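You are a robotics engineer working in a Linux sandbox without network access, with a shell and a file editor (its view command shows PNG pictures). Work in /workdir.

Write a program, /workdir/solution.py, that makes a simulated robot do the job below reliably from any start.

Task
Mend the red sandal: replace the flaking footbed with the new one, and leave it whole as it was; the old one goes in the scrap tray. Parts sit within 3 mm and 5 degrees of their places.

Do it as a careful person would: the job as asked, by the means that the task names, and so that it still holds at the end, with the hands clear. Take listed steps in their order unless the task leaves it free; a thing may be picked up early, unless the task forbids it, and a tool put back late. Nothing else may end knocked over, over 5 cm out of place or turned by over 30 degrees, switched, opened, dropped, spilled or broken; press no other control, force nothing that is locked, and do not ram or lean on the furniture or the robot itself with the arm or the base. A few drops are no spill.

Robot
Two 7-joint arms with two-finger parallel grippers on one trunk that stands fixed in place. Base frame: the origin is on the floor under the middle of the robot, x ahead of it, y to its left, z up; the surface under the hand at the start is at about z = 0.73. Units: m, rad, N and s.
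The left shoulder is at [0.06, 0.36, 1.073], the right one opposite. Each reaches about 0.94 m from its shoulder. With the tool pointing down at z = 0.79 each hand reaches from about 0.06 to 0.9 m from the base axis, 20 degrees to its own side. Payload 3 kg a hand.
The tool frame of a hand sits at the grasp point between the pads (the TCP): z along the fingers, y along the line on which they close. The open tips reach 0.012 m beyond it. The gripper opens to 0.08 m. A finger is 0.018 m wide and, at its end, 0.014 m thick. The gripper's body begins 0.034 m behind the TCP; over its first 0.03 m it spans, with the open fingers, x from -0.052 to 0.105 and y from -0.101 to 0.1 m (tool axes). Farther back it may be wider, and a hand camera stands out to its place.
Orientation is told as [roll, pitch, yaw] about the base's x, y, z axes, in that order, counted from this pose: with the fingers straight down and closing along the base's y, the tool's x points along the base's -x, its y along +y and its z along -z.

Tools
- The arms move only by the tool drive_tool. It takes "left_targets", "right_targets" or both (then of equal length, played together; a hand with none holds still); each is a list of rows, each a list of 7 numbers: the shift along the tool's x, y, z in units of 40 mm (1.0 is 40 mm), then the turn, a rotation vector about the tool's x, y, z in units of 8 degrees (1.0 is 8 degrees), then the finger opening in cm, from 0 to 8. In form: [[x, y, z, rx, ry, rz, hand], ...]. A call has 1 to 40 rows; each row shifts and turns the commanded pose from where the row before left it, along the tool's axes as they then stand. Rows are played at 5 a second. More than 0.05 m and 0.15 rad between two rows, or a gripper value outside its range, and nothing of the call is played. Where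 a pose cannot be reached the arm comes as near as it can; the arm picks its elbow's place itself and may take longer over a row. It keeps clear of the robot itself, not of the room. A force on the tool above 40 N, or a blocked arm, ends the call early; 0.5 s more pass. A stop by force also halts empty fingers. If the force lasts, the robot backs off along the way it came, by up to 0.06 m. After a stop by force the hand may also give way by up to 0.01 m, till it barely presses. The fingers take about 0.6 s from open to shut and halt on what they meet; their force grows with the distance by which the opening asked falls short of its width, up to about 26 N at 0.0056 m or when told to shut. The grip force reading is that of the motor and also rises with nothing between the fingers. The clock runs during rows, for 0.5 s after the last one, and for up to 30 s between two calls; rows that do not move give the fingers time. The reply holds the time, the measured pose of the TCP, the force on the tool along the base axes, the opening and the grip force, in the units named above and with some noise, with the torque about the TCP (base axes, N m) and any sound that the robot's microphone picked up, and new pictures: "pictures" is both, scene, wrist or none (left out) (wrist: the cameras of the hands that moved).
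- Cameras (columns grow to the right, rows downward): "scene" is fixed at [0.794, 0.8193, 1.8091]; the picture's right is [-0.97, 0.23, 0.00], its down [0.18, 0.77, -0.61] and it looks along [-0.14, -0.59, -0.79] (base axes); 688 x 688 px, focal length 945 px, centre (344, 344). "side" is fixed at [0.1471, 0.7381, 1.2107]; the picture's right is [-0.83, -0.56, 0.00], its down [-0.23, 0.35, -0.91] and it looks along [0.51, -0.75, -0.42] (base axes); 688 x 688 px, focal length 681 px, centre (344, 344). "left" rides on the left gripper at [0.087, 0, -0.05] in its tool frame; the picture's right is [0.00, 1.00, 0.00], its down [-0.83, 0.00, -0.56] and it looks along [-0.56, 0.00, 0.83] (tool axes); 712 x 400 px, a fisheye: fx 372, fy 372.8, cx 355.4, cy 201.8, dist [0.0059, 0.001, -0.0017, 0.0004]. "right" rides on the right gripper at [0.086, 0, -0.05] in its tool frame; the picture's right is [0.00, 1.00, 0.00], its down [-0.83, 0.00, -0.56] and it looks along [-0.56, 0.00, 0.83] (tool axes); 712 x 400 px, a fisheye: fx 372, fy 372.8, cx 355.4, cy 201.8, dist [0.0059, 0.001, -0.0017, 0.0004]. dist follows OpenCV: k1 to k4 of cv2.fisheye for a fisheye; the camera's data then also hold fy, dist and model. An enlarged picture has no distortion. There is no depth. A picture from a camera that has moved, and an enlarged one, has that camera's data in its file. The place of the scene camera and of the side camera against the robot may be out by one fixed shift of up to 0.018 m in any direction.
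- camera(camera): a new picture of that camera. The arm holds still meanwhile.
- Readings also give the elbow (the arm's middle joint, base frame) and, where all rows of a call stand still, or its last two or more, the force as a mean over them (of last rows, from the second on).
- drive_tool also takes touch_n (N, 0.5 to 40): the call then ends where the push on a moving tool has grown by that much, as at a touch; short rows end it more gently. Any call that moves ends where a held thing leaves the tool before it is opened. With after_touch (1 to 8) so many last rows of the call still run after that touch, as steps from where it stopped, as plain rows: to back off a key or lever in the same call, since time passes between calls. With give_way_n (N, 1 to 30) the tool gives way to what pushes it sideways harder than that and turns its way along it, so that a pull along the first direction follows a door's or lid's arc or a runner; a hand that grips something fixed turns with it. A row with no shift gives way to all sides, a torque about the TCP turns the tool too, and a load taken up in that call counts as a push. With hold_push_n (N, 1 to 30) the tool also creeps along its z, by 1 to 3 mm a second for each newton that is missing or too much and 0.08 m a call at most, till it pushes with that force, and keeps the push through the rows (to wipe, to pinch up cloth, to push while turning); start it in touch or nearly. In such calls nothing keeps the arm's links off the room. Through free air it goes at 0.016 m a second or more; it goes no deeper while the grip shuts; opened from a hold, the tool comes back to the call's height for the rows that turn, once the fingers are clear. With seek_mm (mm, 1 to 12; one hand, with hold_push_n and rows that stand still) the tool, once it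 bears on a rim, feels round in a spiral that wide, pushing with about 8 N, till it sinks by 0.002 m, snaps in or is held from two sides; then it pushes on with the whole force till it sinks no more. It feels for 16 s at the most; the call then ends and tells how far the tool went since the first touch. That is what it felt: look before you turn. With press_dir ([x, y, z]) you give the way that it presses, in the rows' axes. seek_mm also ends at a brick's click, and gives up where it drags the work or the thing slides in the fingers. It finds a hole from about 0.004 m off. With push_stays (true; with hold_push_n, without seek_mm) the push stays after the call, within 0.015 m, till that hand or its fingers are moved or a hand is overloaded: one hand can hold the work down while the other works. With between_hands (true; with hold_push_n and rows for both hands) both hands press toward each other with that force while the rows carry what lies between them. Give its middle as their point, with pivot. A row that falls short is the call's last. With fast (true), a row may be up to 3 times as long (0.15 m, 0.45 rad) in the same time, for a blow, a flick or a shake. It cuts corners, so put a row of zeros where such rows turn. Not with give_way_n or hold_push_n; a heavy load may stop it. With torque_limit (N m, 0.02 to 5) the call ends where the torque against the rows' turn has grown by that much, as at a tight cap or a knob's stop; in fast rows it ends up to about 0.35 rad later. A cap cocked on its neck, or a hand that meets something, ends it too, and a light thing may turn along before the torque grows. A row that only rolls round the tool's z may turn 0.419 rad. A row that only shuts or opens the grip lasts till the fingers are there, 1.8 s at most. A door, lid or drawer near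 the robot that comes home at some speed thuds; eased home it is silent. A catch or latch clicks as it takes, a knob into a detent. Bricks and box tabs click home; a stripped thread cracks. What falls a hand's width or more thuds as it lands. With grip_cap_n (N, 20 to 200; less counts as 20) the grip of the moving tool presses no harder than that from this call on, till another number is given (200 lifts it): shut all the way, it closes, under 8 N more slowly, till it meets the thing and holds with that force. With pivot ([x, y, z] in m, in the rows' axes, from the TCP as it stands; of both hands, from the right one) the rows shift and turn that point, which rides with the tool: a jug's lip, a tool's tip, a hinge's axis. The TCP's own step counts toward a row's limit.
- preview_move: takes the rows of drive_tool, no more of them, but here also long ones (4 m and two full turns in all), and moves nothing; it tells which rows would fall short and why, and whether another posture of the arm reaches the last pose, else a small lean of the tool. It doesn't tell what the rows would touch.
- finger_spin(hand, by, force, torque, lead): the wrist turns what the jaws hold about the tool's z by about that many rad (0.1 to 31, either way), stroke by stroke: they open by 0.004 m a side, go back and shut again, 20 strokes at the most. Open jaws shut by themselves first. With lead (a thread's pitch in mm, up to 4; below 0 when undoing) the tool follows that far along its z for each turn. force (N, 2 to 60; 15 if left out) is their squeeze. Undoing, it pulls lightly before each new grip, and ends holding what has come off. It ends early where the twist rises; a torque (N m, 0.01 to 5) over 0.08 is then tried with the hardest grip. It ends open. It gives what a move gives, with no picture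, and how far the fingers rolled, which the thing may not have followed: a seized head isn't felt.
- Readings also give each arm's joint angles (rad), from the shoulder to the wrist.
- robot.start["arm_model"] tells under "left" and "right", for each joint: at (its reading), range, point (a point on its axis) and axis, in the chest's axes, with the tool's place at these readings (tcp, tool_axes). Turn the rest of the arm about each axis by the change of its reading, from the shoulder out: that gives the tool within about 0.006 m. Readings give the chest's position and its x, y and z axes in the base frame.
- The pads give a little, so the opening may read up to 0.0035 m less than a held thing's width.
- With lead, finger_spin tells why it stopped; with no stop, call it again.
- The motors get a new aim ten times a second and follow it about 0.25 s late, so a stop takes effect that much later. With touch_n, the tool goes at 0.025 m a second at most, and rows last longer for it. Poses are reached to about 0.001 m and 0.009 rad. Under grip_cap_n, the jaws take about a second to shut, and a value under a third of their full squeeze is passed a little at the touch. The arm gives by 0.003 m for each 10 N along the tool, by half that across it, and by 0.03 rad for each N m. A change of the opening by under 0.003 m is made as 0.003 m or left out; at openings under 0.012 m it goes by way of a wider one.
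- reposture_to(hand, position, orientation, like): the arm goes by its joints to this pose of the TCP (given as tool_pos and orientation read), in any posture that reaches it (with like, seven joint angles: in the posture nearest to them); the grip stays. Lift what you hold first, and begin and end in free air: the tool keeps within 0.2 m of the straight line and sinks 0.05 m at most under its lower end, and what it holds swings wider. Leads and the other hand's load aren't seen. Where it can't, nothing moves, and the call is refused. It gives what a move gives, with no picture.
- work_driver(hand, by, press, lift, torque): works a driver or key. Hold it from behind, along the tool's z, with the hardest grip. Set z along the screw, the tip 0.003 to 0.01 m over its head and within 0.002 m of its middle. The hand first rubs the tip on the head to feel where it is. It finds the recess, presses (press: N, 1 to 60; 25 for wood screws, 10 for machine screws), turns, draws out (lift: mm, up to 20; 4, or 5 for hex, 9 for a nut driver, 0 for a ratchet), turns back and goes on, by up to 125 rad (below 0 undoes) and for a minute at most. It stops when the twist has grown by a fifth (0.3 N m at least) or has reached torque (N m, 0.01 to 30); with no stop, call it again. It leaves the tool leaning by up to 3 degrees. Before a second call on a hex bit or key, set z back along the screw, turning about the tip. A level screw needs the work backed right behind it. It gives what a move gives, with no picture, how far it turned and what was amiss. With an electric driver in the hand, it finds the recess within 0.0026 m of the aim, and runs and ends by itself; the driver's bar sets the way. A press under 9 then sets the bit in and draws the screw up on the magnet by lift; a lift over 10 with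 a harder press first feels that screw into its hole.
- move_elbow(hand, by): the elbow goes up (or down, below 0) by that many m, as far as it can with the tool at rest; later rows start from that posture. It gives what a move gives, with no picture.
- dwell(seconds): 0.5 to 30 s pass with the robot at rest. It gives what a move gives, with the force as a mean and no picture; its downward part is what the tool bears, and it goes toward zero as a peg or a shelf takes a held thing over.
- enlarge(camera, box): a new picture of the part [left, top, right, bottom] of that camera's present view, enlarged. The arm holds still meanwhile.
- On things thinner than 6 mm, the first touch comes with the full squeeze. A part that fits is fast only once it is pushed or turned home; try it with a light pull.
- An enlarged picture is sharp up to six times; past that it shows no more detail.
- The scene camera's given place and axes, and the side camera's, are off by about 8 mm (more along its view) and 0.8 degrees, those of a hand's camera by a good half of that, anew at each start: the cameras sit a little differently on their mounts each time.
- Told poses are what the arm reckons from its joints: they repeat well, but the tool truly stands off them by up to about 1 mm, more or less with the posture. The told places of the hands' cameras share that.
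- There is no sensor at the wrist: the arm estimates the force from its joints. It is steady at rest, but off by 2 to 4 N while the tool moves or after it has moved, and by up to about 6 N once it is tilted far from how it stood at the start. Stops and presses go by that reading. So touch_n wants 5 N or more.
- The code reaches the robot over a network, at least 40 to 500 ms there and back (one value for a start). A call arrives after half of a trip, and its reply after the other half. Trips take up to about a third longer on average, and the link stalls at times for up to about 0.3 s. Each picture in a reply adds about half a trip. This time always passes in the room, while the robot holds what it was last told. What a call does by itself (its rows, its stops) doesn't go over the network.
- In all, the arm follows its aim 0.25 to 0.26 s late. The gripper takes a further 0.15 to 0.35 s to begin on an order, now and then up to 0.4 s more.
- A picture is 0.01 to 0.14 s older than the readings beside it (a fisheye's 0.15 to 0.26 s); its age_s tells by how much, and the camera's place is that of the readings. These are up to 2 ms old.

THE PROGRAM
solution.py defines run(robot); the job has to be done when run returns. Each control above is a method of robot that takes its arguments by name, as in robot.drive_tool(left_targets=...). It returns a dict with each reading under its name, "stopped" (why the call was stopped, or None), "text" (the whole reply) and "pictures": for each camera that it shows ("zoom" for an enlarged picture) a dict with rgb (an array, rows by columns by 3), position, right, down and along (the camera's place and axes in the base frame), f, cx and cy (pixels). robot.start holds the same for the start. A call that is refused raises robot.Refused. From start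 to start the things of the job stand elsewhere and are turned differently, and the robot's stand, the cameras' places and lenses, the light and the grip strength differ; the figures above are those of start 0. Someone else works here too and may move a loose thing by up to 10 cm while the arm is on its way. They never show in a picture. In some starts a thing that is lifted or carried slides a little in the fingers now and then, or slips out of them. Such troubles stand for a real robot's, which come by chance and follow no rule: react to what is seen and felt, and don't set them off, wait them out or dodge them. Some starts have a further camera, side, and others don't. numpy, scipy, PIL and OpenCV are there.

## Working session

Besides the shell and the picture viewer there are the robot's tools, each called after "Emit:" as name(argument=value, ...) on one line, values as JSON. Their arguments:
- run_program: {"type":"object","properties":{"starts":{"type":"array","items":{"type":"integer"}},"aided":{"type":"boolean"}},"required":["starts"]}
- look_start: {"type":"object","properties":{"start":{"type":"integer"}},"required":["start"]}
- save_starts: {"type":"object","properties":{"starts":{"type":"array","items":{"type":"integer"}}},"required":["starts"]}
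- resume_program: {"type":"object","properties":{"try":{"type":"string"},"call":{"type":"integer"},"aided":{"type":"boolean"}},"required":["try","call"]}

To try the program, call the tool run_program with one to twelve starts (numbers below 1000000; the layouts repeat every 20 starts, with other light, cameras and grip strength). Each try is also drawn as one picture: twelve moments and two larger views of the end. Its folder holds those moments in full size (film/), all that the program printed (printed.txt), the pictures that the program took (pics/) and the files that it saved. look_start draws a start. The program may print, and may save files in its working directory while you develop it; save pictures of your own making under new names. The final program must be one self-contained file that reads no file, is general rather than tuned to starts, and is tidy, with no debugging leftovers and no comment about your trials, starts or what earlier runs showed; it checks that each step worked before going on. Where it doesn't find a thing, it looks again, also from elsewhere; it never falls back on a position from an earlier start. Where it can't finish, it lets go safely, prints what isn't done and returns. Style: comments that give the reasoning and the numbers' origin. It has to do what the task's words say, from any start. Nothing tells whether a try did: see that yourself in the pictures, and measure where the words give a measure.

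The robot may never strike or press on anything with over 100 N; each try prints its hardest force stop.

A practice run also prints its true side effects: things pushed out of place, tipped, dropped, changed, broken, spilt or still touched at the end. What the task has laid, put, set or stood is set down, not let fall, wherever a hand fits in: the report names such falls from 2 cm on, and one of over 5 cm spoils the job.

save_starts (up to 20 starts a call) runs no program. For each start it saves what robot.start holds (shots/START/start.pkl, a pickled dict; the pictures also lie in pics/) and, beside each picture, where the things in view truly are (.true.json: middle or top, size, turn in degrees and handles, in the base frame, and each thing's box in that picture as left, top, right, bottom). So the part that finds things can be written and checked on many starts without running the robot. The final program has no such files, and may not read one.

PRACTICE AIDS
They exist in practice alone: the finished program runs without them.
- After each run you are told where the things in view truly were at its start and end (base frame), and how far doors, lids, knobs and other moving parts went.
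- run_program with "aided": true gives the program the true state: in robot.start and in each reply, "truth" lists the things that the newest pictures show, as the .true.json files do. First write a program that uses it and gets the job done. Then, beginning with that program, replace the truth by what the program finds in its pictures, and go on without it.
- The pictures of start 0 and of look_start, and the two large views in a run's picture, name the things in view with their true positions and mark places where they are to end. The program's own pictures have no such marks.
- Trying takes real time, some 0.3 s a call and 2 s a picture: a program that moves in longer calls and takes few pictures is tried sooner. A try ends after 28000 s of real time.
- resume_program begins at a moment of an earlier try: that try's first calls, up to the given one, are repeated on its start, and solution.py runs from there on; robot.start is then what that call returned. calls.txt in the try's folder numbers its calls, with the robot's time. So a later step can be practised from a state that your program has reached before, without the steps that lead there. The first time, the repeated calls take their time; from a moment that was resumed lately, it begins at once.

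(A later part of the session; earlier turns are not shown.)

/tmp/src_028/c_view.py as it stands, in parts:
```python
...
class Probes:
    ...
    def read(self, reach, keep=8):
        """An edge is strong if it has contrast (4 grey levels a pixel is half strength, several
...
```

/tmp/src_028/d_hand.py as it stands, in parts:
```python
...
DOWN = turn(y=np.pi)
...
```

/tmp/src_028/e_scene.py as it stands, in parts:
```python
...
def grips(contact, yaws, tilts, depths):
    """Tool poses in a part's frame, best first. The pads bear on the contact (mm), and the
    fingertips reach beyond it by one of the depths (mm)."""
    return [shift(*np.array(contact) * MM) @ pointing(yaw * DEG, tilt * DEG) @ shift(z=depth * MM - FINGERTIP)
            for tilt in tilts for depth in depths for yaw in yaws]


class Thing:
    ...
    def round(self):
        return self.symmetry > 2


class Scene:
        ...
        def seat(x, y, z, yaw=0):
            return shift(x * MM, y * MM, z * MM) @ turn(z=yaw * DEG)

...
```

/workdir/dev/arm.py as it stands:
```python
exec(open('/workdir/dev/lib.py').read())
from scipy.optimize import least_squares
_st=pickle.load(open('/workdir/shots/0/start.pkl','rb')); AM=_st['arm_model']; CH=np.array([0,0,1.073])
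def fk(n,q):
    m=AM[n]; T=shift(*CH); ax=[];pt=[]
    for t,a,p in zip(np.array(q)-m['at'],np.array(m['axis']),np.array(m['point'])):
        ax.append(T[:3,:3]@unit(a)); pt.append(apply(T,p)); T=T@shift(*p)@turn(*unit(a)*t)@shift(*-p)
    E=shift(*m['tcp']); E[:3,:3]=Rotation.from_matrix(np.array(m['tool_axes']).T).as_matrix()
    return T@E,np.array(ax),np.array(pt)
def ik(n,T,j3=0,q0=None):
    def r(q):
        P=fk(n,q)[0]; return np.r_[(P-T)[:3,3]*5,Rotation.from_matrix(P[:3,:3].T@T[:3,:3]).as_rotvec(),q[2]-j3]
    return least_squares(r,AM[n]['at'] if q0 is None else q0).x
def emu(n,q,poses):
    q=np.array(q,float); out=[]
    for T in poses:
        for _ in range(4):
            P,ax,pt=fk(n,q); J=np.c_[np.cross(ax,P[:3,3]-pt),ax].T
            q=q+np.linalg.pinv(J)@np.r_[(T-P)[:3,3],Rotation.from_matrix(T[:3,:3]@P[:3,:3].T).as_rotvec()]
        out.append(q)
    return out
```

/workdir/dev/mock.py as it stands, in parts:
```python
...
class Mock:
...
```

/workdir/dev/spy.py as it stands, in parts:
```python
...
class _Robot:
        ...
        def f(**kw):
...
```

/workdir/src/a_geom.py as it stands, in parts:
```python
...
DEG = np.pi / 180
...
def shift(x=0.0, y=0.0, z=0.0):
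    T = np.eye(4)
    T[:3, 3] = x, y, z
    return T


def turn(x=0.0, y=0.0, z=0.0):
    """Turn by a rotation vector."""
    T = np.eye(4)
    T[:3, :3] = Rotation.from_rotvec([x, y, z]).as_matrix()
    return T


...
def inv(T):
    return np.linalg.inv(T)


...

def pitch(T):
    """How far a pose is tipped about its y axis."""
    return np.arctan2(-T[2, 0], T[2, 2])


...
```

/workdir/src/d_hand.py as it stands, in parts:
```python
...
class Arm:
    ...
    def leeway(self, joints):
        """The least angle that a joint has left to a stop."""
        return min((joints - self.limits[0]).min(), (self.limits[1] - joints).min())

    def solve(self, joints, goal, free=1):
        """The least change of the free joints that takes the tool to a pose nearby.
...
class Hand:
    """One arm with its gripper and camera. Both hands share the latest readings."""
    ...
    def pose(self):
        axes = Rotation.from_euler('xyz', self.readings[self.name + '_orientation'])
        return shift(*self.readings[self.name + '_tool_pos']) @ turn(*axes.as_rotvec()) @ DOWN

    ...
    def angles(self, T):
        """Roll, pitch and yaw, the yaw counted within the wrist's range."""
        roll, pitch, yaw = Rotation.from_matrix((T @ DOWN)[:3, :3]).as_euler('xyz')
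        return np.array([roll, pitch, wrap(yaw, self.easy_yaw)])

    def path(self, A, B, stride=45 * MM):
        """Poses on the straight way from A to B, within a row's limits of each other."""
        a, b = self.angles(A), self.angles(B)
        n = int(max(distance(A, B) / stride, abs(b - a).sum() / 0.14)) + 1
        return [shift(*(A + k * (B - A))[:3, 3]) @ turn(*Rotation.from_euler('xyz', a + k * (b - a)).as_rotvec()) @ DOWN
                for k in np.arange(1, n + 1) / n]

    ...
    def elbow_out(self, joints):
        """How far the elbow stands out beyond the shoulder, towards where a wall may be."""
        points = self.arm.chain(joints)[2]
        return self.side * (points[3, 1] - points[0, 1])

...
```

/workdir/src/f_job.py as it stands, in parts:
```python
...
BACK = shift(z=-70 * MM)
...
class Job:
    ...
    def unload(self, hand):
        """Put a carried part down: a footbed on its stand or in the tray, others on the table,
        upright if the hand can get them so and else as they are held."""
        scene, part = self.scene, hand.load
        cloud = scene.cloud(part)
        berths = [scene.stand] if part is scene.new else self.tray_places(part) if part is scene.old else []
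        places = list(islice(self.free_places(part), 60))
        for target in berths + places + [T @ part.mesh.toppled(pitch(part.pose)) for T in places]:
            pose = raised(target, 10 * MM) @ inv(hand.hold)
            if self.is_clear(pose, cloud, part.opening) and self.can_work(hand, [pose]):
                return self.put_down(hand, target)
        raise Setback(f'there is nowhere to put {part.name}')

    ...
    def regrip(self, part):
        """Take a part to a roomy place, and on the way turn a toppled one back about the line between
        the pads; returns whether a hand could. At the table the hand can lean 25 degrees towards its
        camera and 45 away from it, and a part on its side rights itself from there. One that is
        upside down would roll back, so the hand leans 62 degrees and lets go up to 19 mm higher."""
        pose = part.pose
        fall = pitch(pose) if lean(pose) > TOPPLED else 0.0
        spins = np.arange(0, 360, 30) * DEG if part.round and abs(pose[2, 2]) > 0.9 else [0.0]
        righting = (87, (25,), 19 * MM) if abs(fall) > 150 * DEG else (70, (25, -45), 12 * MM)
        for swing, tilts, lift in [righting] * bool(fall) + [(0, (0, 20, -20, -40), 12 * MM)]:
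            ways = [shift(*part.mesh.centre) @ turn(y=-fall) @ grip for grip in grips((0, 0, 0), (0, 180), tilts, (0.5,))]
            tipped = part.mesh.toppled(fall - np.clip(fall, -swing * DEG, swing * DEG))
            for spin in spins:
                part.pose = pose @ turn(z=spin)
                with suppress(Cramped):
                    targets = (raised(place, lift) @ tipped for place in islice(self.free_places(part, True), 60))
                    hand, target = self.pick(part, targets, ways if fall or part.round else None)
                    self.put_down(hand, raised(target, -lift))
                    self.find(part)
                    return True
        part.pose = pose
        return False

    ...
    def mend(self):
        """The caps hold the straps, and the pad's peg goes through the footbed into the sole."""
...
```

```bash
cd /workdir; sed -i 's/^def pitch(T):/def tipping(T):/' src/a_geom.py; sed -i 's/toppled(pitch(part.pose))/toppled(tipping(part.pose))/; s/fall = pitch(pose)/fall = tipping(pose)/' src/f_job.py
cat dev/lib.py | head -20; cat > dev/mock2.py <<'P'
__name__='m'
exec(open('/workdir/dev/mock.py').read())
stats=[]
_h=Hand.is_handy
def h(self,pose):
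    joints = self.arm.at * BUT_ROLL
    for T in self.path(self.chest @ self.arm.tool, pose, 0.1):
        joints = self.arm.solve(joints, inv(self.chest) @ T, free=BUT_ROLL)
    r=_h(self,pose); f=sys._getframe(4); nm=f.f_code.co_name; part=f.f_locals.get('part') or f.f_locals.get('thing')
    v=(round(self.arm.leeway(joints),2),round(self.elbow_out(joints),3),round(joints[5]*np.cos(joints[4]),2))
    stats.append(v)
    if not r: print('   reject',self.name,nm,part.name,np.round(pose[:3,3],2),np.round(self.angles(pose)/DEG),np.round(joints,2),v)
    return r
Hand.is_handy=h
for K in map(int,sys.argv[1].split(',')):
    t=time.time(); r=Mock(K); job=Job(r); stats.clear(); job.mend(); s=np.array(stats)
    print(K,r.n,'drives %.0fs'%(time.time()-t),len(s),s.min(0),s.max(0))
P
nproc; for g in 0,1,2,3,4 5,6,7,8,9 10,11; do (OMP_NUM_THREADS=1 timeout 560 python3 dev/mock2.py $g > /tmp/mock_$g.txt 2>&1 &) ; done; sleep 420; cat /tmp/mock_*.txt | cut -c1-200
```

```text
import sys,pickle,glob,json,time
from PIL import Image
for _f in sorted(glob.glob('/workdir/src/[a-e]_*.py')): exec(compile(open(_f).read(),_f,'exec'))
NOC=np.zeros((0,3,3))
_s=open('/workdir/dev/models0.py').read(); exec(_s[_s.index('def draw('):_s.index('def fitpose')])
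def things(s):
    tr={}
    for f in glob.glob(f'/workdir/shots/{s}/pics/*.true.json'):
        for t in json.load(open(f))['things']:
            if 'centre' in t: tr[t['name']]=t
    return tr
def whole():
    return Mesh(sole_solids()+[moved(s,z=19) for s in footbed_solids(BROWN)]+[moved(lathe(PAD_PROFILE,BLUE,n=32),-90,0,19)]+[moved(s,55,0,24) for s in toe_strap_solids()]+[moved(s,-78,0,24) for s in ankle_strap_solids()]+[moved(lathe(CAP_PROFILE,BRASS,n=20),x,y,27) for x,y in POSTS],2.5)
def survey(s):
    cams={'left':Camera(),'right':Camera()}
    vs=[View(c,cams[n],T[:3,3],g) for n,c,T,g in pickle.load(open(f'/workdir/runs/010_start{s}/survey.pkl','rb'))]
    for c in cams.values(): c.learn_tint([v for v in vs if v.camera is c])
    return vs
2
   reject left choose the left rear cap [0.44 0.1  0.84] [ -0. -18. -90.] [ 0.62  0.19 -0.    2.56  0.91  0.32 -1.81] (np.float64(0.47), np.float64(-0.082), np.float64(0.2))
   reject left choose the left rear cap [0.44 0.1  0.84] [ -0. -18. -90.] [ 0.62  0.19 -0.    2.56  0.91  0.32 -1.81] (np.float64(0.47), np.float64(-0.082), np.float64(0.2))
   reject left choose the left rear cap [0.44 0.1  0.84] [ -0. -18. -90.] [ 0.62  0.19 -0.    2.56  0.91  0.32 -1.81] (np.float64(0.47), np.float64(-0.082), np.float64(0.2))
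   reject left choose the left rear cap [0.44 0.1  0.84] [ -0. -18. -90.] [ 0.62  0.19 -0.    2.56  0.91  0.32 -1.81] (np.float64(0.47), np.float64(-0.082), np.float64(0.2))
   reject left choose the left rear cap [0.44 0.1  0.84] [ -0. -18. -90.] [ 0.62  0.19 -0.    2.56  0.91  0.32 -1.81] (np.float64(0.47), np.float64(-0.082), np.float64(0.2))
   reject left choose the left rear cap [0.44 0.1  0.84] [ -0. -18. -90.] [ 0.62  0.19 -0.    2.56  0.91  0.32 -1.81] (np.float64(0.47), np.float64(-0.082), np.float64(0.2))
   reject left choose the left rear cap [0.44 0.1  0.84] [ -0. -18. -90.] [ 0.62  0.19 -0.    2.56  0.91  0.32 -1.81] (np.float64(0.47), np.float64(-0.082), np.float64(0.2))
   reject left choose the left rear cap [0.44 0.1  0.84] [ -0. -18. -90.] [ 0.62  0.19 -0.    2.56  0.91  0.32 -1.81] (np.float64(0.47), np.float64(-0.082), np.float64(0.2))
   reject left choose the left rear cap [0.44 0.1  0.84] [ -0. -18. -90.] [ 0.62  0.19 -0.    2.56  0.91  0.32 -1.81] (np.float64(0.47), np.float64(-0.082), np.float64(0.2))
   reject left choose the left rear cap [0.44 0.1  0.84] [ -0. -18. -90.] [ 0.62  0.19 -0.    2.56  0.91  0.32 -1.81] (np.float64(0.47), np.float64(-0.082), np.float64(0.2))
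   reject left choose the left rear cap [0.44 0.1  0.84] [ -0. -18. -90.] [ 0.62  0.19 -0.    2.56  0.91  0.32 -1.81] (np.float64(0.47), np.float64(-0.082), np.float64(0.2))
   reject left choose the left rear cap [0.44 0.1  0.84] [ -0. -18. -90.] [ 0.62  0.19 -0.    2.56  0.91  0.32 -1.81] (np.float64(0.47), np.float64(-0.082), np.float64(0.2))
   reject left choose the left rear cap [0.44 0.1  0.84] [ -0. -18. -90.] [ 0.62  0.19 -0.    2.56  0.91  0.32 -1.81] (np.float64(0.47), np.float64(-0.082), np.float64(0.2))
   reject left choose the left rear cap [0.44 0.1  0.84] [ -0. -18. -90.] [ 0.62  0.19 -0.    2.56  0.91  0.32 -1.81] (np.float64(0.47), np.float64(-0.082), np.float64(0.2))
   reject left choose the left rear cap [0.44 0.1  0.84] [ -0. -18. -90.] [ 0.62  0.19 -0.    2.56  0.91  0.32 -1.81] (np.float64(0.47), np.float64(-0.082), np.float64(0.2))
   reject left choose the left rear cap [0.44 0.1  0.84] [ -0. -18. -90.] [ 0.62  0.19 -0.    2.56  0.91  0.32 -1.81] (np.float64(0.47), np.float64(-0.082), np.float64(0.2))
   reject left choose the left rear cap [0.44 0.1  0.84] [ -0. -18. -90.] [ 0.62  0.19 -0.    2.56  0.91  0.32 -1.81] (np.float64(0.47), np.float64(-0.082), np.float64(0.2))
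   reject left choose the left rear cap [0.44 0.1  0.84] [ -0. -18. -90.] [ 0.62  0.19 -0.    2.56  0.91  0.32 -1.81] (np.float64(0.47), np.float64(-0.082), np.float64(0.2))
   reject left choose the left rear cap [0.44 0.1  0.84] [ -0. -18. -90.] [ 0.62  0.19 -0.    2.56  0.91  0.32 -1.81] (np.float64(0.47), np.float64(-0.082), np.float64(0.2))
   reject left choose the left rear cap [0.44 0.1  0.84] [ -0. -18. -90.] [ 0.62  0.19 -0.    2.56  0.91  0.32 -1.81] (np.float64(0.47), np.float64(-0.082), np.float64(0.2))
   reject left choose the left rear cap [0.44 0.1  0.84] [ -0. -18. -90.] [ 0.62  0.19 -0.    2.56  0.91  0.32 -1.81] (np.float64(0.47), np.float64(-0.082), np.float64(0.2))
   reject left choose the left rear cap [0.44 0.1  0.84] [ -0. -18. -90.] [ 0.62  0.19 -0.    2.56  0.91  0.32 -1.81] (np.float64(0.47), np.float64(-0.082), np.float64(0.2))
   reject left choose the left rear cap [0.44 0.1  0.84] [ -0. -18. -90.] [ 0.62  0.19 -0.    2.56  0.91  0.32 -1.81] (np.float64(0.47), np.float64(-0.082), np.float64(0.2))
   reject left choose the left rear cap [0.44 0.1  0.84] [ -0. -18. -90.] [ 0.62  0.19 -0.    2.56  0.91  0.32 -1.81] (np.float64(0.47), np.float64(-0.082), np.float64(0.2))
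   reject left choose the left rear cap [0.44 0.1  0.84] [ -0. -18. -90.] [ 0.62  0.19 -0.    2.56  0.91  0.32 -1.81] (np.float64(0.47), np.float64(-0.082), np.float64(0.2))
   reject left choose the left rear cap [0.44 0.1  0.84] [ -0. -18. -90.] [ 0.62  0.19 -0.    2.56  0.91  0.32 -1.81] (np.float64(0.47), np.float64(-0.082), np.float64(0.2))
   reject left choose the left rear cap [0.44 0.1  0.84] [ -0. -18. -90.] [ 0.62  0.19 -0.    2.56  0.91  0.32 -1.81] (np.float64(0.47), np.float64(-0.082), np.float64(0.2))
   reject left choose the left rear cap [0.44 0.1  0.84] [ -0. -18. -90.] [ 0.62  0.19 -0.    2.56  0.91  0.32 -1.81] (np.float64(0.47), np.float64(-0.082), np.float64(0.2))
   reject left choose the left rear cap [0.44 0.1  0.84] [ -0. -18. -90.] [ 0.62  0.19 -0.    2.56  0.91  0.32 -1.81] (np.float64(0.47), np.float64(-0.082), np.float64(0.2))
   reject left choose the left rear cap [0.44 0.1  0.84] [ -0. -18. -90.] [ 0.62  0.19 -0.    2.56  0.91  0.32 -1.81] (np.float64(0.47), np.float64(-0.082), np.float64(0.2))
   reject left choose the left rear cap [0.44 0.1  0.84] [ -0. -18. -90.] [ 0.62  0.19 -0.    2.56  0.91  0.32 -1.81] (np.float64(0.47), np.float64(-0.082), np.float64(0.2))
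   reject left choose the left rear cap [0.44 0.1  0.84] [ -0. -18. -90.] [ 0.62  0.19 -0.    2.56  0.91  0.32 -1.81] (np.float64(0.47), np.float64(-0.082), np.float64(0.2))
   reject left choose the left rear cap [0.44 0.1  0.84] [ -0. -18. -90.] [ 0.62  0.19 -0.    2.56  0.91  0.32 -1.81] (np.float64(0.47), np.float64(-0.082), np.float64(0.2))
   reject left choose the left rear cap [0.44 0.1  0.84] [ -0. -18. -90.] [ 0.62  0.19 -0.    2.56  0.91  0.32 -1.81] (np.float64(0.47), np.float64(-0.082), np.float64(0.2))
   reject left choose the left rear cap [0.44 0.1  0.84] [ -0. -18. -90.] [ 0.62  0.19 -0.    2.56  0.91  0.32 -1.81] (np.float64(0.47), np.float64(-0.082), np.float64(0.2))
   reject left choose the left rear cap [0.44 0.1  0.84] [ -0. -18. -90.] [ 0.62  0.19 -0.    2.56  0.91  0.32 -1.81] (np.float64(0.47), np.float64(-0.082), np.float64(0.2))
   reject left choose the left rear cap [0.44 0.1  0.84] [ -0. -18. -90.] [ 0.62  0.19 -0.    2.56  0.91  0.32 -1.81] (np.float64(0.47), np.float64(-0.082), np.float64(0.2))
   reject left choose the left rear cap [0.44 0.1  0.84] [ -0. -18. -90.] [ 0.62  0.19 -0.    2.56  0.91  0.32 -1.81] (np.float64(0.47), np.float64(-0.082), np.float64(0.2))
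   reject left choose the left rear cap [0.44 0.1  0.84] [ -0. -18. -90.] [ 0.62  0.19 -0.    2.56  0.91  0.32 -1.81] (np.float64(0.47), np.float64(-0.082), np.float64(0.2))
   reject left choose the left rear cap [0.44 0.1  0.84] [ -0. -18. -90.] [ 0.62  0.19 -0.    2.56  0.91  0.32 -1.81] (np.float64(0.47), np.float64(-0.082), np.float64(0.2))
   reject left choose the left rear cap [0.44 0.1  0.84] [ -0. -18. -90.] [ 0.62  0.19 -0.    2.56  0.91  0.32 -1.81] (np.float64(0.47), np.float64(-0.082), np.float64(0.2))
   reject left choose the left rear cap [0.44 0.1  0.84] [ -0. -18. -90.] [ 0.62  0.19 -0.    2.56  0.91  0.32 -1.81] (np.float64(0.47), np.float64(-0.082), np.float64(0.2))
   reject left choose the left rear cap [0.44 0.1  0.84] [ -0. -18. -90.] [ 0.62  0.19 -0.    2.56  0.91  0.32 -1.81] (np.float64(0.47), np.float64(-0.082), np.float64(0.2))
   reject left choose the left rear cap [0.44 0.1  0.84] [ -0. -18. -90.] [ 0.62  0.19 -0.    2.56  0.91  0.32 -1.81] (np.float64(0.47), np.float64(-0.082), np.float64(0.2))
   reject left choose the left rear cap [0.44 0.1  0.84] [ -0. -18. -90.] [ 0.62  0.19 -0.    2.56  0.91  0.32 -1.81] (np.float64(0.47), np.float64(-0.082), np.float64(0.2))
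   reject left choose the left rear cap [0.44 0.1  0.84] [ -0. -18. -90.] [ 0.62  0.19 -0.    2.56  0.91  0.32 -1.81] (np.float64(0.47), np.float64(-0.082), np.float64(0.2))
   reject left choose the left rear cap [0.44 0.1  0.84] [ -0. -18. -90.] [ 0.62  0.19 -0.    2.56  0.91  0.32 -1.81] (np.float64(0.47), np.float64(-0.082), np.float64(0.2))
   reject left choose the left rear cap [0.44 0.1  0.84] [ -0. -18. -90.] [ 0.62  0.19 -0.    2.56  0.91  0.32 -1.81] (np.float64(0.47), np.float64(-0.082), np.float64(0.2))
   reject left choose the left rear cap [0.44 0.1  0.84] [ -0. -18. -90.] [ 0.62  0.19 -0.    2.56  0.91  0.32 -1.81] (np.float64(0.47), np.float64(-0.082), np.float64(0.2))
   reject left choose the left rear cap [0.44 0.1  0.84] [ -0. -18. -90.] [ 0.62  0.19 -0.    2.56  0.91  0.32 -1.81] (np.float64(0.47), np.float64(-0.082), np.float64(0.2))
   reject left choose the left rear cap [0.44 0.1  0.84] [ -0. -18. -90.] [ 0.62  0.19 -0.    2.56  0.91  0.32 -1.81] (np.float64(0.47), np.float64(-0.082), np.float64(0.2))
   reject left choose the left rear cap [0.44 0.1  0.84] [ -0. -18. -90.] [ 0.62  0.19 -0.    2.56  0.91  0.32 -1.81] (np.float64(0.47), np.float64(-0.082), np.float64(0.2))
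   reject left choose the left rear cap [0.44 0.1  0.84] [ -0. -18. -90.] [ 0.62  0.19 -0.    2.56  0.91  0.32 -1.81] (np.float64(0.47), np.float64(-0.082), np.float64(0.2))
   reject left choose the left rear cap [0.44 0.1  0.84] [ -0. -18. -90.] [ 0.62  0.19 -0.    2.56  0.91  0.32 -1.81] (np.float64(0.47), np.float64(-0.082), np.float64(0.2))
   reject left choose the left rear cap [0.44 0.1  0.84] [ -0. -18. -90.] [ 0.62  0.19 -0.    2.56  0.91  0.32 -1.81] (np.float64(0.47), np.float64(-0.082), np.float64(0.2))
   reject left choose the left rear cap [0.44 0.1  0.84] [ -0. -18. -90.] [ 0.62  0.19 -0.    2.56  0.91  0.32 -1.81] (np.float64(0.47), np.float64(-0.082), np.float64(0.2))
   reject left choose the left rear cap [0.44 0.1  0.84] [ -0. -18. -90.] [ 0.62  0.19 -0.    2.56  0.91  0.32 -1.81] (np.float64(0.47), np.float64(-0.082), np.float64(0.2))
   reject left choose the left rear cap [0.44 0.1  0.84] [ -0. -18. -90.] [ 0.62  0.19 -0.    2.56  0.91  0.32 -1.81] (np.float64(0.47), np.float64(-0.082), np.float64(0.2))
   reject left choose the left rear cap [0.44 0.1  0.84] [ -0. -18. -90.] [ 0.62  0.19 -0.    2.56  0.91  0.32 -1.81] (np.float64(0.47), np.float64(-0.082), np.float64(0.2))
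   reject left choose the left rear cap [0.44 0.1  0.84] [ -0. -18. -90.] [ 0.62  0.19 -0.    2.56  0.91  0.32 -1.81] (np.float64(0.47), np.float64(-0.082), np.float64(0.2))
   reject left choose the left rear cap [0.44 0.1  0.84] [ -0. -18. -90.] [ 0.62  0.19 -0.    2.56  0.91  0.32 -1.81] (np.float64(0.47), np.float64(-0.082), np.float64(0.2))
Setback: no grip on the left rear cap serves.
   reject left choose the left rear cap [0.44 0.1  0.84] [ -0. -18. -90.] [ 0.62  0.19 -0.    2.56  0.91  0.32 -1.81] (np.float64(0.47), np.float64(-0.082), np.float64(0.2))
   reject left choose the left rear cap [0.44 0.1  0.84] [ -0. -18. -90.] [ 0.62  0.19 -0.    2.56  0.91  0.32 -1.81] (np.float64(0.47), np.float64(-0.082), np.float64(0.2))
   reject left choose the left rear cap [0.44 0.1  0.84] [ -0. -18. -90.] [ 0.62  0.19 -0.    2.56  0.91  0.32 -1.81] (np.float64(0.47), np.float64(-0.082), np.float64(0.2))
   reject left choose the left rear cap [0.44 0.1  0.84] [ -0. -18. -90.] [ 0.62  0.19 -0.    2.56  0.91  0.32 -1.81] (np.float64(0.47), np.float64(-0.082), np.float64(0.2))
   reject left choose the left rear cap [0.44 0.1  0.84] [ -0. -18. -90.] [ 0.62  0.19 -0.    2.56  0.91  0.32 -1.81] (np.float64(0.47), np.float64(-0.082), np.float64(0.2))
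   reject left choose the left rear cap [0.44 0.1  0.84] [ -0. -18. -90.] [ 0.62  0.19 -0.    2.56  0.91  0.32 -1.81] (np.float64(0.47), np.float64(-0.082), np.float64(0.2))
   reject left choose the left rear cap [0.44 0.1  0.84] [ -0. -18. -90.] [ 0.62  0.19 -0.    2.56  0.91  0.32 -1.81] (np.float64(0.47), np.float64(-0.082), np.float64(0.2))
   reject left choose the left rear cap [0.44 0.1  0.84] [ -0. -18. -90.] [ 0.62  0.19 -0.    2.56  0.91  0.32 -1.81] (np.float64(0.47), np.float64(-0.082), np.float64(0.2))
   reject left choose the left rear cap [0.44 0.1  0.84] [ -0. -18. -90.] [ 0.62  0.19 -0.    2.56  0.91  0.32 -1.81] (np.float64(0.47), np.float64(-0.082), np.float64(0.2))
   reject left choose the left rear cap [0.44 0.1  0.84] [ -0. -18. -90.] [ 0.62  0.19 -0.    2.56  0.91  0.32 -1.81] (np.float64(0.47), np.float64(-0.082), np.float64(0.2))
   reject left choose the left rear cap [0.44 0.1  0.84] [ -0. -18. -90.] [ 0.62  0.19 -0.    2.56  0.91  0.32 -1.81] (np.float64(0.47), np.float64(-0.082), np.float64(0.2))
   reject left choose the left rear cap [0.44 0.1  0.84] [ -0. -18. -90.] [ 0.62  0.19 -0.    2.56  0.91  0.32 -1.81] (np.float64(0.47), np.float64(-0.082), np.float64(0.2))
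   reject left choose the left rear cap [0.44 0.1  0.84] [ -0. -18. -90.] [ 0.62  0.19 -0.    2.56  0.91  0.32 -1.81] (np.float64(0.47), np.float64(-0.082), np.float64(0.2))
   reject left choose the left rear cap [0.44 0.1  0.84] [ -0. -18. -90.] [ 0.62  0.19 -0.    2.56  0.91  0.32 -1.81] (np.float64(0.47), np.float64(-0.082), np.float64(0.2))
   reject left choose the left rear cap [0.44 0.1  0.84] [ -0. -18. -90.] [ 0.62  0.19 -0.    2.56  0.91  0.32 -1.81] (np.float64(0.47), np.float64(-0.082), np.float64(0.2))
   reject left choose the left rear cap [0.44 0.1  0.84] [ -0. -18. -90.] [ 0.62  0.19 -0.    2.56  0.91  0.32 -1.81] (np.float64(0.47), np.float64(-0.082), np.float64(0.2))
   reject left choose the left rear cap [0.44 0.1  0.84] [ -0. -18. -90.] [ 0.62  0.19 -0.    2.56  0.91  0.32 -1.81] (np.float64(0.47), np.float64(-0.082), np.float64(0.2))
   reject left choose the left rear cap [0.44 0.1  0.84] [ -0. -18. -90.] [ 0.62  0.19 -0.    2.56  0.91  0.32 -1.81] (np.float64(0.47), np.float64(-0.082), np.float64(0.2))
   reject left choose the left rear cap [0.44 0.1  0.84] [ -0. -18. -90.] [ 0.62  0.19 -0.    2.56  0.91  0.32 -1.81] (np.float64(0.47), np.float64(-0.082), np.float64(0.2))
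< truncated lines 101-4439 >
...  reject left choose the left rear cap [0.44 0.07 0.84] [ -0. -18. -90.] [ 0.68  0.22  0.    2.52  0.89  0.32 -1.73] (np.float64(0.52), np.float64(-0.094), np.float64(0.2))
   reject left choose the left rear cap [0.44 0.07 0.84] [ -0. -18. -90.] [ 0.68  0.22  0.    2.52  0.89  0.32 -1.73] (np.float64(0.52), np.float64(-0.094), np.float64(0.2))
   reject left choose the left rear cap [0.44 0.07 0.84] [ -0. -18. -90.] [ 0.68  0.22  0.    2.52  0.89  0.32 -1.73] (np.float64(0.52), np.float64(-0.094), np.float64(0.2))
   reject left choose the left rear cap [0.44 0.07 0.84] [ -0. -18. -90.] [ 0.68  0.22  0.    2.52  0.89  0.32 -1.73] (np.float64(0.52), np.float64(-0.094), np.float64(0.2))
   reject left choose the left rear cap [0.44 0.07 0.84] [ -0. -18. -90.] [ 0.68  0.22  0.    2.52  0.89  0.32 -1.73] (np.float64(0.52), np.float64(-0.094), np.float64(0.2))
   reject left choose the left rear cap [0.44 0.07 0.84] [ -0. -18. -90.] [ 0.68  0.22  0.    2.52  0.89  0.32 -1.73] (np.float64(0.52), np.float64(-0.094), np.float64(0.2))
   reject left choose the left rear cap [0.44 0.07 0.84] [ -0. -18. -90.] [ 0.68  0.22  0.    2.52  0.89  0.32 -1.73] (np.float64(0.52), np.float64(-0.094), np.float64(0.2))
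   reject left choose the left rear cap [0.44 0.07 0.84] [ -0. -18. -90.] [ 0.68  0.22  0.    2.52  0.89  0.32 -1.73] (np.float64(0.52), np.float64(-0.094), np.float64(0.2))
   reject left choose the left rear cap [0.44 0.07 0.84] [ -0. -18. -90.] [ 0.68  0.22  0.    2.52  0.89  0.32 -1.73] (np.float64(0.52), np.float64(-0.094), np.float64(0.2))
   reject left choose the left rear cap [0.44 0.07 0.84] [ -0. -18. -90.] [ 0.68  0.22  0.    2.52  0.89  0.32 -1.73] (np.float64(0.52), np.float64(-0.094), np.float64(0.2))
   reject left choose the left rear cap [0.44 0.07 0.84] [ -0. -18. -90.] [ 0.68  0.22  0.    2.52  0.89  0.32 -1.73] (np.float64(0.52), np.float64(-0.094), np.float64(0.2))
   reject left choose the left rear cap [0.44 0.07 0.84] [ -0. -18. -90.] [ 0.68  0.22  0.    2.52  0.89  0.32 -1.73] (np.float64(0.52), np.float64(-0.094), np.float64(0.2))
   reject left choose the left rear cap [0.44 0.07 0.84] [ -0. -18. -90.] [ 0.68  0.22  0.    2.52  0.89  0.32 -1.73] (np.float64(0.52), np.float64(-0.094), np.float64(0.2))
   reject left choose the left rear cap [0.44 0.07 0.84] [ -0. -18. -90.] [ 0.68  0.22  0.    2.52  0.89  0.32 -1.73] (np.float64(0.52), np.float64(-0.094), np.float64(0.2))
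   reject left choose the left rear cap [0.44 0.07 0.84] [ -0. -18. -90.] [ 0.68  0.22  0.    2.52  0.89  0.32 -1.73] (np.float64(0.52), np.float64(-0.094), np.float64(0.2))
   reject left choose the left rear cap [0.44 0.07 0.84] [ -0. -18. -90.] [ 0.68  0.22  0.    2.52  0.89  0.32 -1.73] (np.float64(0.52), np.float64(-0.094), np.float64(0.2))
Setback: no grip on the left rear cap serves.
   reject left choose the left rear cap [0.44 0.07 0.84] [ -0. -18. -90.] [ 0.68  0.22  0.    2.52  0.89  0.32 -1.73] (np.float64(0.52), np.float64(-0.094), np.float64(0.2))
   reject left choose the left rear cap [0.44 0.07 0.84] [ -0. -18. -90.] [ 0.68  0.22  0.    2.52  0.89  0.32 -1.73] (np.float64(0.52), np.float64(-0.094), np.float64(0.2))
   reject left choose the left rear cap [0.44 0.07 0.84] [ -0. -18. -90.] [ 0.68  0.22  0.    2.52  0.89  0.32 -1.73] (np.float64(0.52), np.float64(-0.094), np.float64(0.2))
   reject left choose the left rear cap [0.44 0.07 0.84] [ -0. -18. -90.] [ 0.68  0.22  0.    2.52  0.89  0.32 -1.73] (np.float64(0.52), np.float64(-0.094), np.float64(0.2))
   reject left choose the left rear cap [0.44 0.07 0.84] [ -0. -18. -90.] [ 0.68  0.22  0.    2.52  0.89  0.32 -1.73] (np.float64(0.52), np.float64(-0.094), np.float64(0.2))
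   reject left choose the left rear cap [0.44 0.07 0.84] [ -0. -18. -90.] [ 0.68  0.22  0.    2.52  0.89  0.32 -1.73] (np.float64(0.52), np.float64(-0.094), np.float64(0.2))
   reject left choose the left rear cap [0.44 0.07 0.84] [ -0. -18. -90.] [ 0.68  0.22  0.    2.52  0.89  0.32 -1.73] (np.float64(0.52), np.float64(-0.094), np.float64(0.2))
   reject left choose the left rear cap [0.44 0.07 0.84] [ -0. -18. -90.] [ 0.68  0.22  0.    2.52  0.89  0.32 -1.73] (np.float64(0.52), np.float64(-0.094), np.float64(0.2))
   reject left choose the left rear cap [0.44 0.07 0.84] [ -0. -18. -90.] [ 0.68  0.22  0.    2.52  0.89  0.32 -1.73] (np.float64(0.52), np.float64(-0.094), np.float64(0.2))
   reject left choose the left rear cap [0.44 0.07 0.84] [ -0. -18. -90.] [ 0.68  0.22  0.    2.52  0.89  0.32 -1.73] (np.float64(0.52), np.float64(-0.094), np.float64(0.2))
   reject left choose the left rear cap [0.44 0.07 0.84] [ -0. -18. -90.] [ 0.68  0.22  0.    2.52  0.89  0.32 -1.73] (np.float64(0.52), np.float64(-0.094), np.float64(0.2))
   reject left choose the left rear cap [0.44 0.07 0.84] [ -0. -18. -90.] [ 0.68  0.22  0.    2.52  0.89  0.32 -1.73] (np.float64(0.52), np.float64(-0.094), np.float64(0.2))
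   reject left choose the left rear cap [0.44 0.07 0.84] [ -0. -18. -90.] [ 0.68  0.22  0.    2.52  0.89  0.32 -1.73] (np.float64(0.52), np.float64(-0.094), np.float64(0.2))
   reject left choose the left rear cap [0.44 0.07 0.84] [ -0. -18. -90.] [ 0.68  0.22  0.    2.52  0.89  0.32 -1.73] (np.float64(0.52), np.float64(-0.094), np.float64(0.2))
   reject left choose the left rear cap [0.44 0.07 0.84] [ -0. -18. -90.] [ 0.68  0.22  0.    2.52  0.89  0.32 -1.73] (np.float64(0.52), np.float64(-0.094), np.float64(0.2))
   reject left choose the left rear cap [0.44 0.07 0.84] [ -0. -18. -90.] [ 0.68  0.22  0.    2.52  0.89  0.32 -1.73] (np.float64(0.52), np.float64(-0.094), np.float64(0.2))
   reject left choose the left rear cap [0.44 0.07 0.84] [ -0. -18. -90.] [ 0.68  0.22  0.    2.52  0.89  0.32 -1.73] (np.float64(0.52), np.float64(-0.094), np.float64(0.2))
   reject left choose the left rear cap [0.44 0.07 0.84] [ -0. -18. -90.] [ 0.68  0.22  0.    2.52  0.89  0.32 -1.73] (np.float64(0.52), np.float64(-0.094), np.float64(0.2))
   reject left choose the left rear cap [0.44 0.07 0.84] [ -0. -18. -90.] [ 0.68  0.22  0.    2.52  0.89  0.32 -1.73] (np.float64(0.52), np.float64(-0.094), np.float64(0.2))
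   reject left choose the left rear cap [0.44 0.07 0.84] [ -0. -18. -90.] [ 0.68  0.22  0.    2.52  0.89  0.32 -1.73] (np.float64(0.52), np.float64(-0.094), np.float64(0.2))
   reject left choose the left rear cap [0.44 0.07 0.84] [ -0. -18. -90.] [ 0.68  0.22  0.    2.52  0.89  0.32 -1.73] (np.float64(0.52), np.float64(-0.094), np.float64(0.2))
   reject left choose the left rear cap [0.44 0.07 0.84] [ -0. -18. -90.] [ 0.68  0.22  0.    2.52  0.89  0.32 -1.73] (np.float64(0.52), np.float64(-0.094), np.float64(0.2))
   reject left choose the left rear cap [0.44 0.07 0.84] [ -0. -18. -90.] [ 0.68  0.22  0.    2.52  0.89  0.32 -1.73] (np.float64(0.52), np.float64(-0.094), np.float64(0.2))
   reject left choose the left rear cap [0.44 0.07 0.84] [ -0. -18. -90.] [ 0.68  0.22  0.    2.52  0.89  0.32 -1.73] (np.float64(0.52), np.float64(-0.094), np.float64(0.2))
   reject left choose the left rear cap [0.44 0.07 0.84] [ -0. -18. -90.] [ 0.68  0.22  0.    2.52  0.89  0.32 -1.73] (np.float64(0.52), np.float64(-0.094), np.float64(0.2))
   reject left choose the left rear cap [0.44 0.07 0.84] [ -0. -18. -90.] [ 0.68  0.22  0.    2.52  0.89  0.32 -1.73] (np.float64(0.52), np.float64(-0.094), np.float64(0.2))
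   reject left choose the left rear cap [0.44 0.07 0.84] [ -0. -18. -90.] [ 0.68  0.22  0.    2.52  0.89  0.32 -1.73] (np.float64(0.52), np.float64(-0.094), np.float64(0.2))
   reject left choose the left rear cap [0.44 0.07 0.84] [ -0. -18. -90.] [ 0.68  0.22  0.    2.52  0.89  0.32 -1.73] (np.float64(0.52), np.float64(-0.094), np.float64(0.2))
   reject left choose the left rear cap [0.44 0.07 0.84] [ -0. -18. -90.] [ 0.68  0.22  0.    2.52  0.89  0.32 -1.73] (np.float64(0.52), np.float64(-0.094), np.float64(0.2))
   reject left choose the left rear cap [0.44 0.07 0.84] [ -0. -18. -90.] [ 0.68  0.22  0.    2.52  0.89  0.32 -1.73] (np.float64(0.52), np.float64(-0.094), np.float64(0.2))
   reject left choose the left rear cap [0.44 0.07 0.84] [ -0. -18. -90.] [ 0.68  0.22  0.    2.52  0.89  0.32 -1.73] (np.float64(0.52), np.float64(-0.094), np.float64(0.2))
   reject left choose the left rear cap [0.44 0.07 0.84] [ -0. -18. -90.] [ 0.68  0.22  0.    2.52  0.89  0.32 -1.73] (np.float64(0.52), np.float64(-0.094), np.float64(0.2))
   reject left choose the left rear cap [0.44 0.07 0.84] [ -0. -18. -90.] [ 0.68  0.22  0.    2.52  0.89  0.32 -1.73] (np.float64(0.52), np.float64(-0.094), np.float64(0.2))
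   reject left choose the left rear cap [0.44 0.07 0.84] [ -0. -18. -90.] [ 0.68  0.22  0.    2.52  0.89  0.32 -1.73] (np.float64(0.52), np.float64(-0.094), np.float64(0.2))
   reject left choose the left rear cap [0.44 0.07 0.84] [ -0. -18. -90.] [ 0.68  0.22  0.    2.52  0.89  0.32 -1.73] (np.float64(0.52), np.float64(-0.094), np.float64(0.2))
   reject left choose the left rear cap [0.44 0.07 0.84] [ -0. -18. -90.] [ 0.68  0.22  0.    2.52  0.89  0.32 -1.73] (np.float64(0.52), np.float64(-0.094), np.float64(0.2))
   reject left choose the left rear cap [0.44 0.07 0.84] [ -0. -18. -90.] [ 0.68  0.22  0.    2.52  0.89  0.32 -1.73] (np.float64(0.52), np.float64(-0.094), np.float64(0.2))
   reject left choose the left rear cap [0.44 0.07 0.84] [ -0. -18. -90.] [ 0.68  0.22  0.    2.52  0.89  0.32 -1.73] (np.float64(0.52), np.float64(-0.094), np.float64(0.2))
   reject left choose the left rear cap [0.44 0.07 0.84] [ -0. -18. -90.] [ 0.68  0.22  0.    2.52  0.89  0.32 -1.73] (np.float64(0.52), np.float64(-0.094), np.float64(0.2))
   reject left choose the left rear cap [0.44 0.07 0.84] [ -0. -18. -90.] [ 0.68  0.22  0.    2.52  0.89  0.32 -1.73] (np.float64(0.52), np.float64(-0.094), np.float64(0.2))
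   reject left choose the left rear cap [0.44 0.07 0.84] [ -0. -18. -90.] [ 0.68  0.22  0.    2.52  0.89  0.32 -1.73] (np.float64(0.52), np.float64(-0.094), np.float64(0.2))
   reject left choose the left rear cap [0.44 0.07 0.84] [ -0. -18. -90.] [ 0.68  0.22  0.    2.52  0.89  0.32 -1.73] (np.float64(0.52), np.float64(-0.094), np.float64(0.2))
   reject left choose the left rear cap [0.44 0.07 0.84] [ -0. -18. -90.] [ 0.68  0.22  0.    2.52  0.89  0.32 -1.73] (np.float64(0.52), np.float64(-0.094), np.float64(0.2))
   reject left choose the left rear cap [0.44 0.07 0.84] [ -0. -18. -90.] [ 0.68  0.22  0.    2.52  0.89  0.32 -1.73] (np.float64(0.52), np.float64(-0.094), np.float64(0.2))
   reject left choose the left rear cap [0.44 0.07 0.84] [ -0. -18. -90.] [ 0.68  0.22  0.    2.52  0.89  0.32 -1.73] (np.float64(0.52), np.float64(-0.094), np.float64(0.2))
   reject left choose the left rear cap [0.44 0.07 0.84] [ -0. -18. -90.] [ 0.68  0.22  0.    2.52  0.89  0.32 -1.73] (np.float64(0.52), np.float64(-0.094), np.float64(0.2))
   reject left choose the left rear cap [0.44 0.07 0.84] [ -0. -18. -90.] [ 0.68  0.22  0.    2.52  0.89  0.32 -1.73] (np.float64(0.52), np.float64(-0.094), np.float64(0.2))
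   reject left choose the left rear cap [0.44 0.07 0.84] [ -0. -18. -90.] [ 0.68  0.22  0.    2.52  0.89  0.32 -1.73] (np.float64(0.52), np.float64(-0.094), np.float64(0.2))
   reject left choose the left rear cap [0.44 0.07 0.84] [ -0. -18. -90.] [ 0.68  0.22  0.    2.52  0.89  0.32 -1.73] (np.float64(0.52), np.float64(-0.094), np.float64(0.2))
   reject left choose the left rear cap [0.44 0.07 0.84] [ -0. -18. -90.] [ 0.68  0.22  0.    2.52  0.89  0.32 -1.73] (np.float64(0.52), np.float64(-0.094), np.float64(0.2))
   reject left choose the left rear cap [0.44 0.07 0.84] [ -0. -18. -90.] [ 0.68  0.22  0.    2.52  0.89  0.32 -1.73] (np.float64(0.52), np.float64(-0.094), np.float64(0.2))
   reject left choose the left rear cap [0.44 0.07 0.84] [ -0. -18. -90.] [ 0.68  0.22  0.    2.52  0.89  0.32 -1.73] (np.float64(0.52), np.float64(-0.094), np.float64(0.2))
   reject left choose the left rear cap [0.44 0.07 0.84] [ -0. -18. -90.] [ 0.68  0.22  0.    2.52  0.89  0.32 -1.73] (np.float64(0.52), np.float64(-0.094), np.float64(0.2))
   reject left choose the left rear cap [0.44 0.07 0.84] [ -0. -18. -90.] [ 0.68  0.22  0.    2.52  0.89  0.32 -1.73] (np.float64(0.52), np.float64(-0.094), np.float64(0.2))
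   reject left choose the left rear cap [0.44 0.07 0.84] [ -0. -18. -90.] [ 0.68  0.22  0.    2.52  0.89  0.32 -1.73] (np.float64(0.52), np.float64(-0.094), np.float64(0.2))
   reject left choose the left rear cap [0.44 0.07 0.84] [ -0. -18. -90.] [ 0.68  0.22  0.    2.52  0.89  0.32 -1.73] (np.float64(0.52), np.float64(-0.094), np.float64(0.2))
   reject left choose the left rear cap [0.44 0.07 0.84] [ -0. -18. -90.] [ 0.68  0.22  0.    2.52  0.89  0.32 -1.73] (np.float64(0.52), np.float64(-0.094), np.float64(0.2))
   reject left choose the left rear cap [0.44 0.07 0.84] [ -0. -18. -90.] [ 0.68  0.22  0.    2.52  0.89  0.32 -1.73] (np.float64(0.52), np.float64(-0.094), np.float64(0.2))
   reject left choose the left rear cap [0.44 0.07 0.84] [ -0. -18. -90.] [ 0.68  0.22  0.    2.52  0.89  0.32 -1.73] (np.float64(0.52), np.float64(-0.094), np.float64(0.2))
   reject left choose the left rear cap [0.44 0.07 0.84] [ -0. -18. -90.] [ 0.68  0.22  0.    2.52  0.89  0.32 -1.73] (np.float64(0.52), np.float64(-0.094), np.float64(0.2))
   reject left choose the left rear cap [0.44 0.07 0.84] [ -0. -18. -90.] [ 0.68  0.22  0.    2.52  0.89  0.32 -1.73] (np.float64(0.52), np.float64(-0.094), np.float64(0.2))
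Setback: no grip on the left rear cap serves.
Not done: take off the left rear cap, take off the left front cap, take off the right rear cap, take off the right front cap, take off the ankle strap, take off the toe strap, take off the heel pad, t
9 92 drives 38s 436 [ 0.49  -0.146  0.2  ] [ 1.27  -0.051  1.23 ]
Done.
6 238 drives 45s tray y -0.25 [(np.float64(-0.366), [0.57, -0.34, 1.01]), (np.float64(-0.364), [0.57, -0.34, 1.01]), (np.float64(-0.363), 'repost')] 45 reposts 4 [(np.float64(3.3), np.float64(0.31), n
Done.
7 241 drives 47s tray y -0.37 [(np.float64(-0.364), [0.57, -0.34, 1.01]), (np.float64(-0.364), [0.54, -0.38, 0.75]), (np.float64(-0.364), [0.54, -0.38, 0.75])] 48 reposts 10 [(np.float64(7.3), np.floa
Done.
8 237 drives 45s tray y -0.22 [(np.float64(-0.366), [0.57, -0.34, 1.01]), (np.float64(-0.363), [0.57, -0.34, 1.01]), (np.float64(-0.362), [0.41, -0.24, 1.06])] 32 reposts 0 [(np.float64(3.3), np.float
Done.
9 237 drives 52s tray y -0.33 [(np.float64(-0.364), [0.57, -0.34, 1.01]), (np.float64(-0.362), 'repost'), (np.float64(-0.359), [0.57, -0.34, 1.01])] 40 reposts 4 [(np.float64(3.9), np.float64(0.32), n
Done.
10 239 drives 41s tray y -0.22 [(np.float64(-0.37), [0.57, -0.34, 1.01]), (np.float64(-0.363), [0.57, -0.34, 1.01]), (np.float64(-0.361), 'repost')] 37 reposts 2 [(np.float64(2.4), np.float64(0.25), n
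Done.
11 239 drives 50s tray y -0.31 [(np.float64(-0.364), [0.57, -0.34, 1.01]), (np.float64(-0.362), 'repost'), (np.float64(-0.36), [0.57, -0.34, 1.01])] 46 reposts 7 [(np.float64(3.5), np.float64(0.34), n
```

```bash
cd /workdir; cat > /tmp/h.py <<'P'
import sys; sys.argv=['x']; __name__='m'
exec(open('/workdir/dev/mock.py').read())
r=Mock(3); job=Job(r)
def val(self,pose):
    joints = self.arm.at * BUT_ROLL
    for T in self.path(self.chest @ self.arm.tool, pose, 0.1):
        joints = self.arm.solve(joints, inv(self.chest) @ T, free=BUT_ROLL)
    return np.round(joints[3:6],2),np.round([self.arm.leeway(joints),self.elbow_out(joints),joints[5]*np.cos(joints[4])],2)
def P(p,a): return shift(*p)@turn(*Rotation.from_euler('xyz',np.array(a)*DEG).as_rotvec())@DOWN
for nm,T in (('3',P((0.365,-0.149,0.75),(0,-25,-6))),('12',P((0.348,-0.041,0.804),(20,-16,-3))),('12look',P((0.305,-0.226,0.93),(0,14,-45))),('12pad',P((0.329,-0.237,0.749),(1,20,30)))):
    print(nm,val(job.right,T),val(job.right,T@BACK))
cap=job.scene.caps[0]
for x in (0.44,0.47,0.5):
  for y in (-0.12,0,0.12):
    T=shift(x,y,0.73)@cap.seat@cap.grips[0]; print(x,y,val(job.left,T),val(job.left,T@BACK))
P
python3 /tmp/h.py
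```

```text
3 (array([ 2.59, -2.14,  0.31]), array([-0.71, -0.1 , -0.17])) (array([ 2.77, -1.83,  0.28]), array([-0.41, -0.06, -0.07]))
12 (array([2.37, 2.99, 0.01]), array([-0.12, -0.14, -0.01])) (array([ 2.68,  1.79, -0.09]), array([ 0.36, -0.08,  0.02]))
12look (array([3.  , 0.31, 0.82]), array([0.03, 0.04, 0.78])) (array([2.9 , 0.25, 1.08]), array([0.14, 0.04, 1.04]))
12pad (array([ 2.77, -0.03,  0.43]), array([ 0.27, -0.07,  0.43])) (array([ 2.74, -0.02,  0.66]), array([ 0.3 , -0.05,  0.66]))
0.44 -0.12 (array([2.27, 1.13, 0.18]), array([ 0.76, -0.19,  0.08])) (array([2.42, 0.86, 0.24]), array([ 0.61, -0.14,  0.16]))
0.44 0 (array([2.48, 1.45, 0.2 ]), array([ 0.56, -0.15,  0.02])) (array([2.65, 1.06, 0.25]), array([ 0.39, -0.09,  0.12]))
0.44 0.12 (array([2.66, 1.54, 0.26]), array([ 0.38, -0.1 ,  0.01])) (array([2.82, 1.07, 0.31]), array([ 0.21, -0.04,  0.15]))
0.47 -0.12 (array([2.22, 1.03, 0.21]), array([ 0.79, -0.19,  0.11])) (array([2.36, 0.79, 0.27]), array([ 0.68, -0.14,  0.19]))
0.47 0 (array([2.43, 1.32, 0.22]), array([ 0.6 , -0.15,  0.06])) (array([2.59, 0.98, 0.28]), array([ 0.45, -0.09,  0.16]))
0.47 0.12 (array([2.6 , 1.4 , 0.27]), array([ 0.44, -0.1 ,  0.05])) (array([2.75, 0.99, 0.34]), array([ 0.29, -0.05,  0.19]))
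0.5 -0.12 (array([2.17, 0.93, 0.24]), array([ 0.82, -0.19,  0.15])) (array([2.3 , 0.74, 0.31]), array([ 0.74, -0.14,  0.23]))
0.5 0 (array([2.38, 1.19, 0.25]), array([ 0.66, -0.14,  0.09])) (array([2.52, 0.9 , 0.31]), array([ 0.52, -0.09,  0.2 ]))
0.5 0.12 (array([2.54, 1.27, 0.29]), array([ 0.5 , -0.09,  0.08])) (array([2.67, 0.91, 0.36]), array([ 0.37, -0.05,  0.22]))
```

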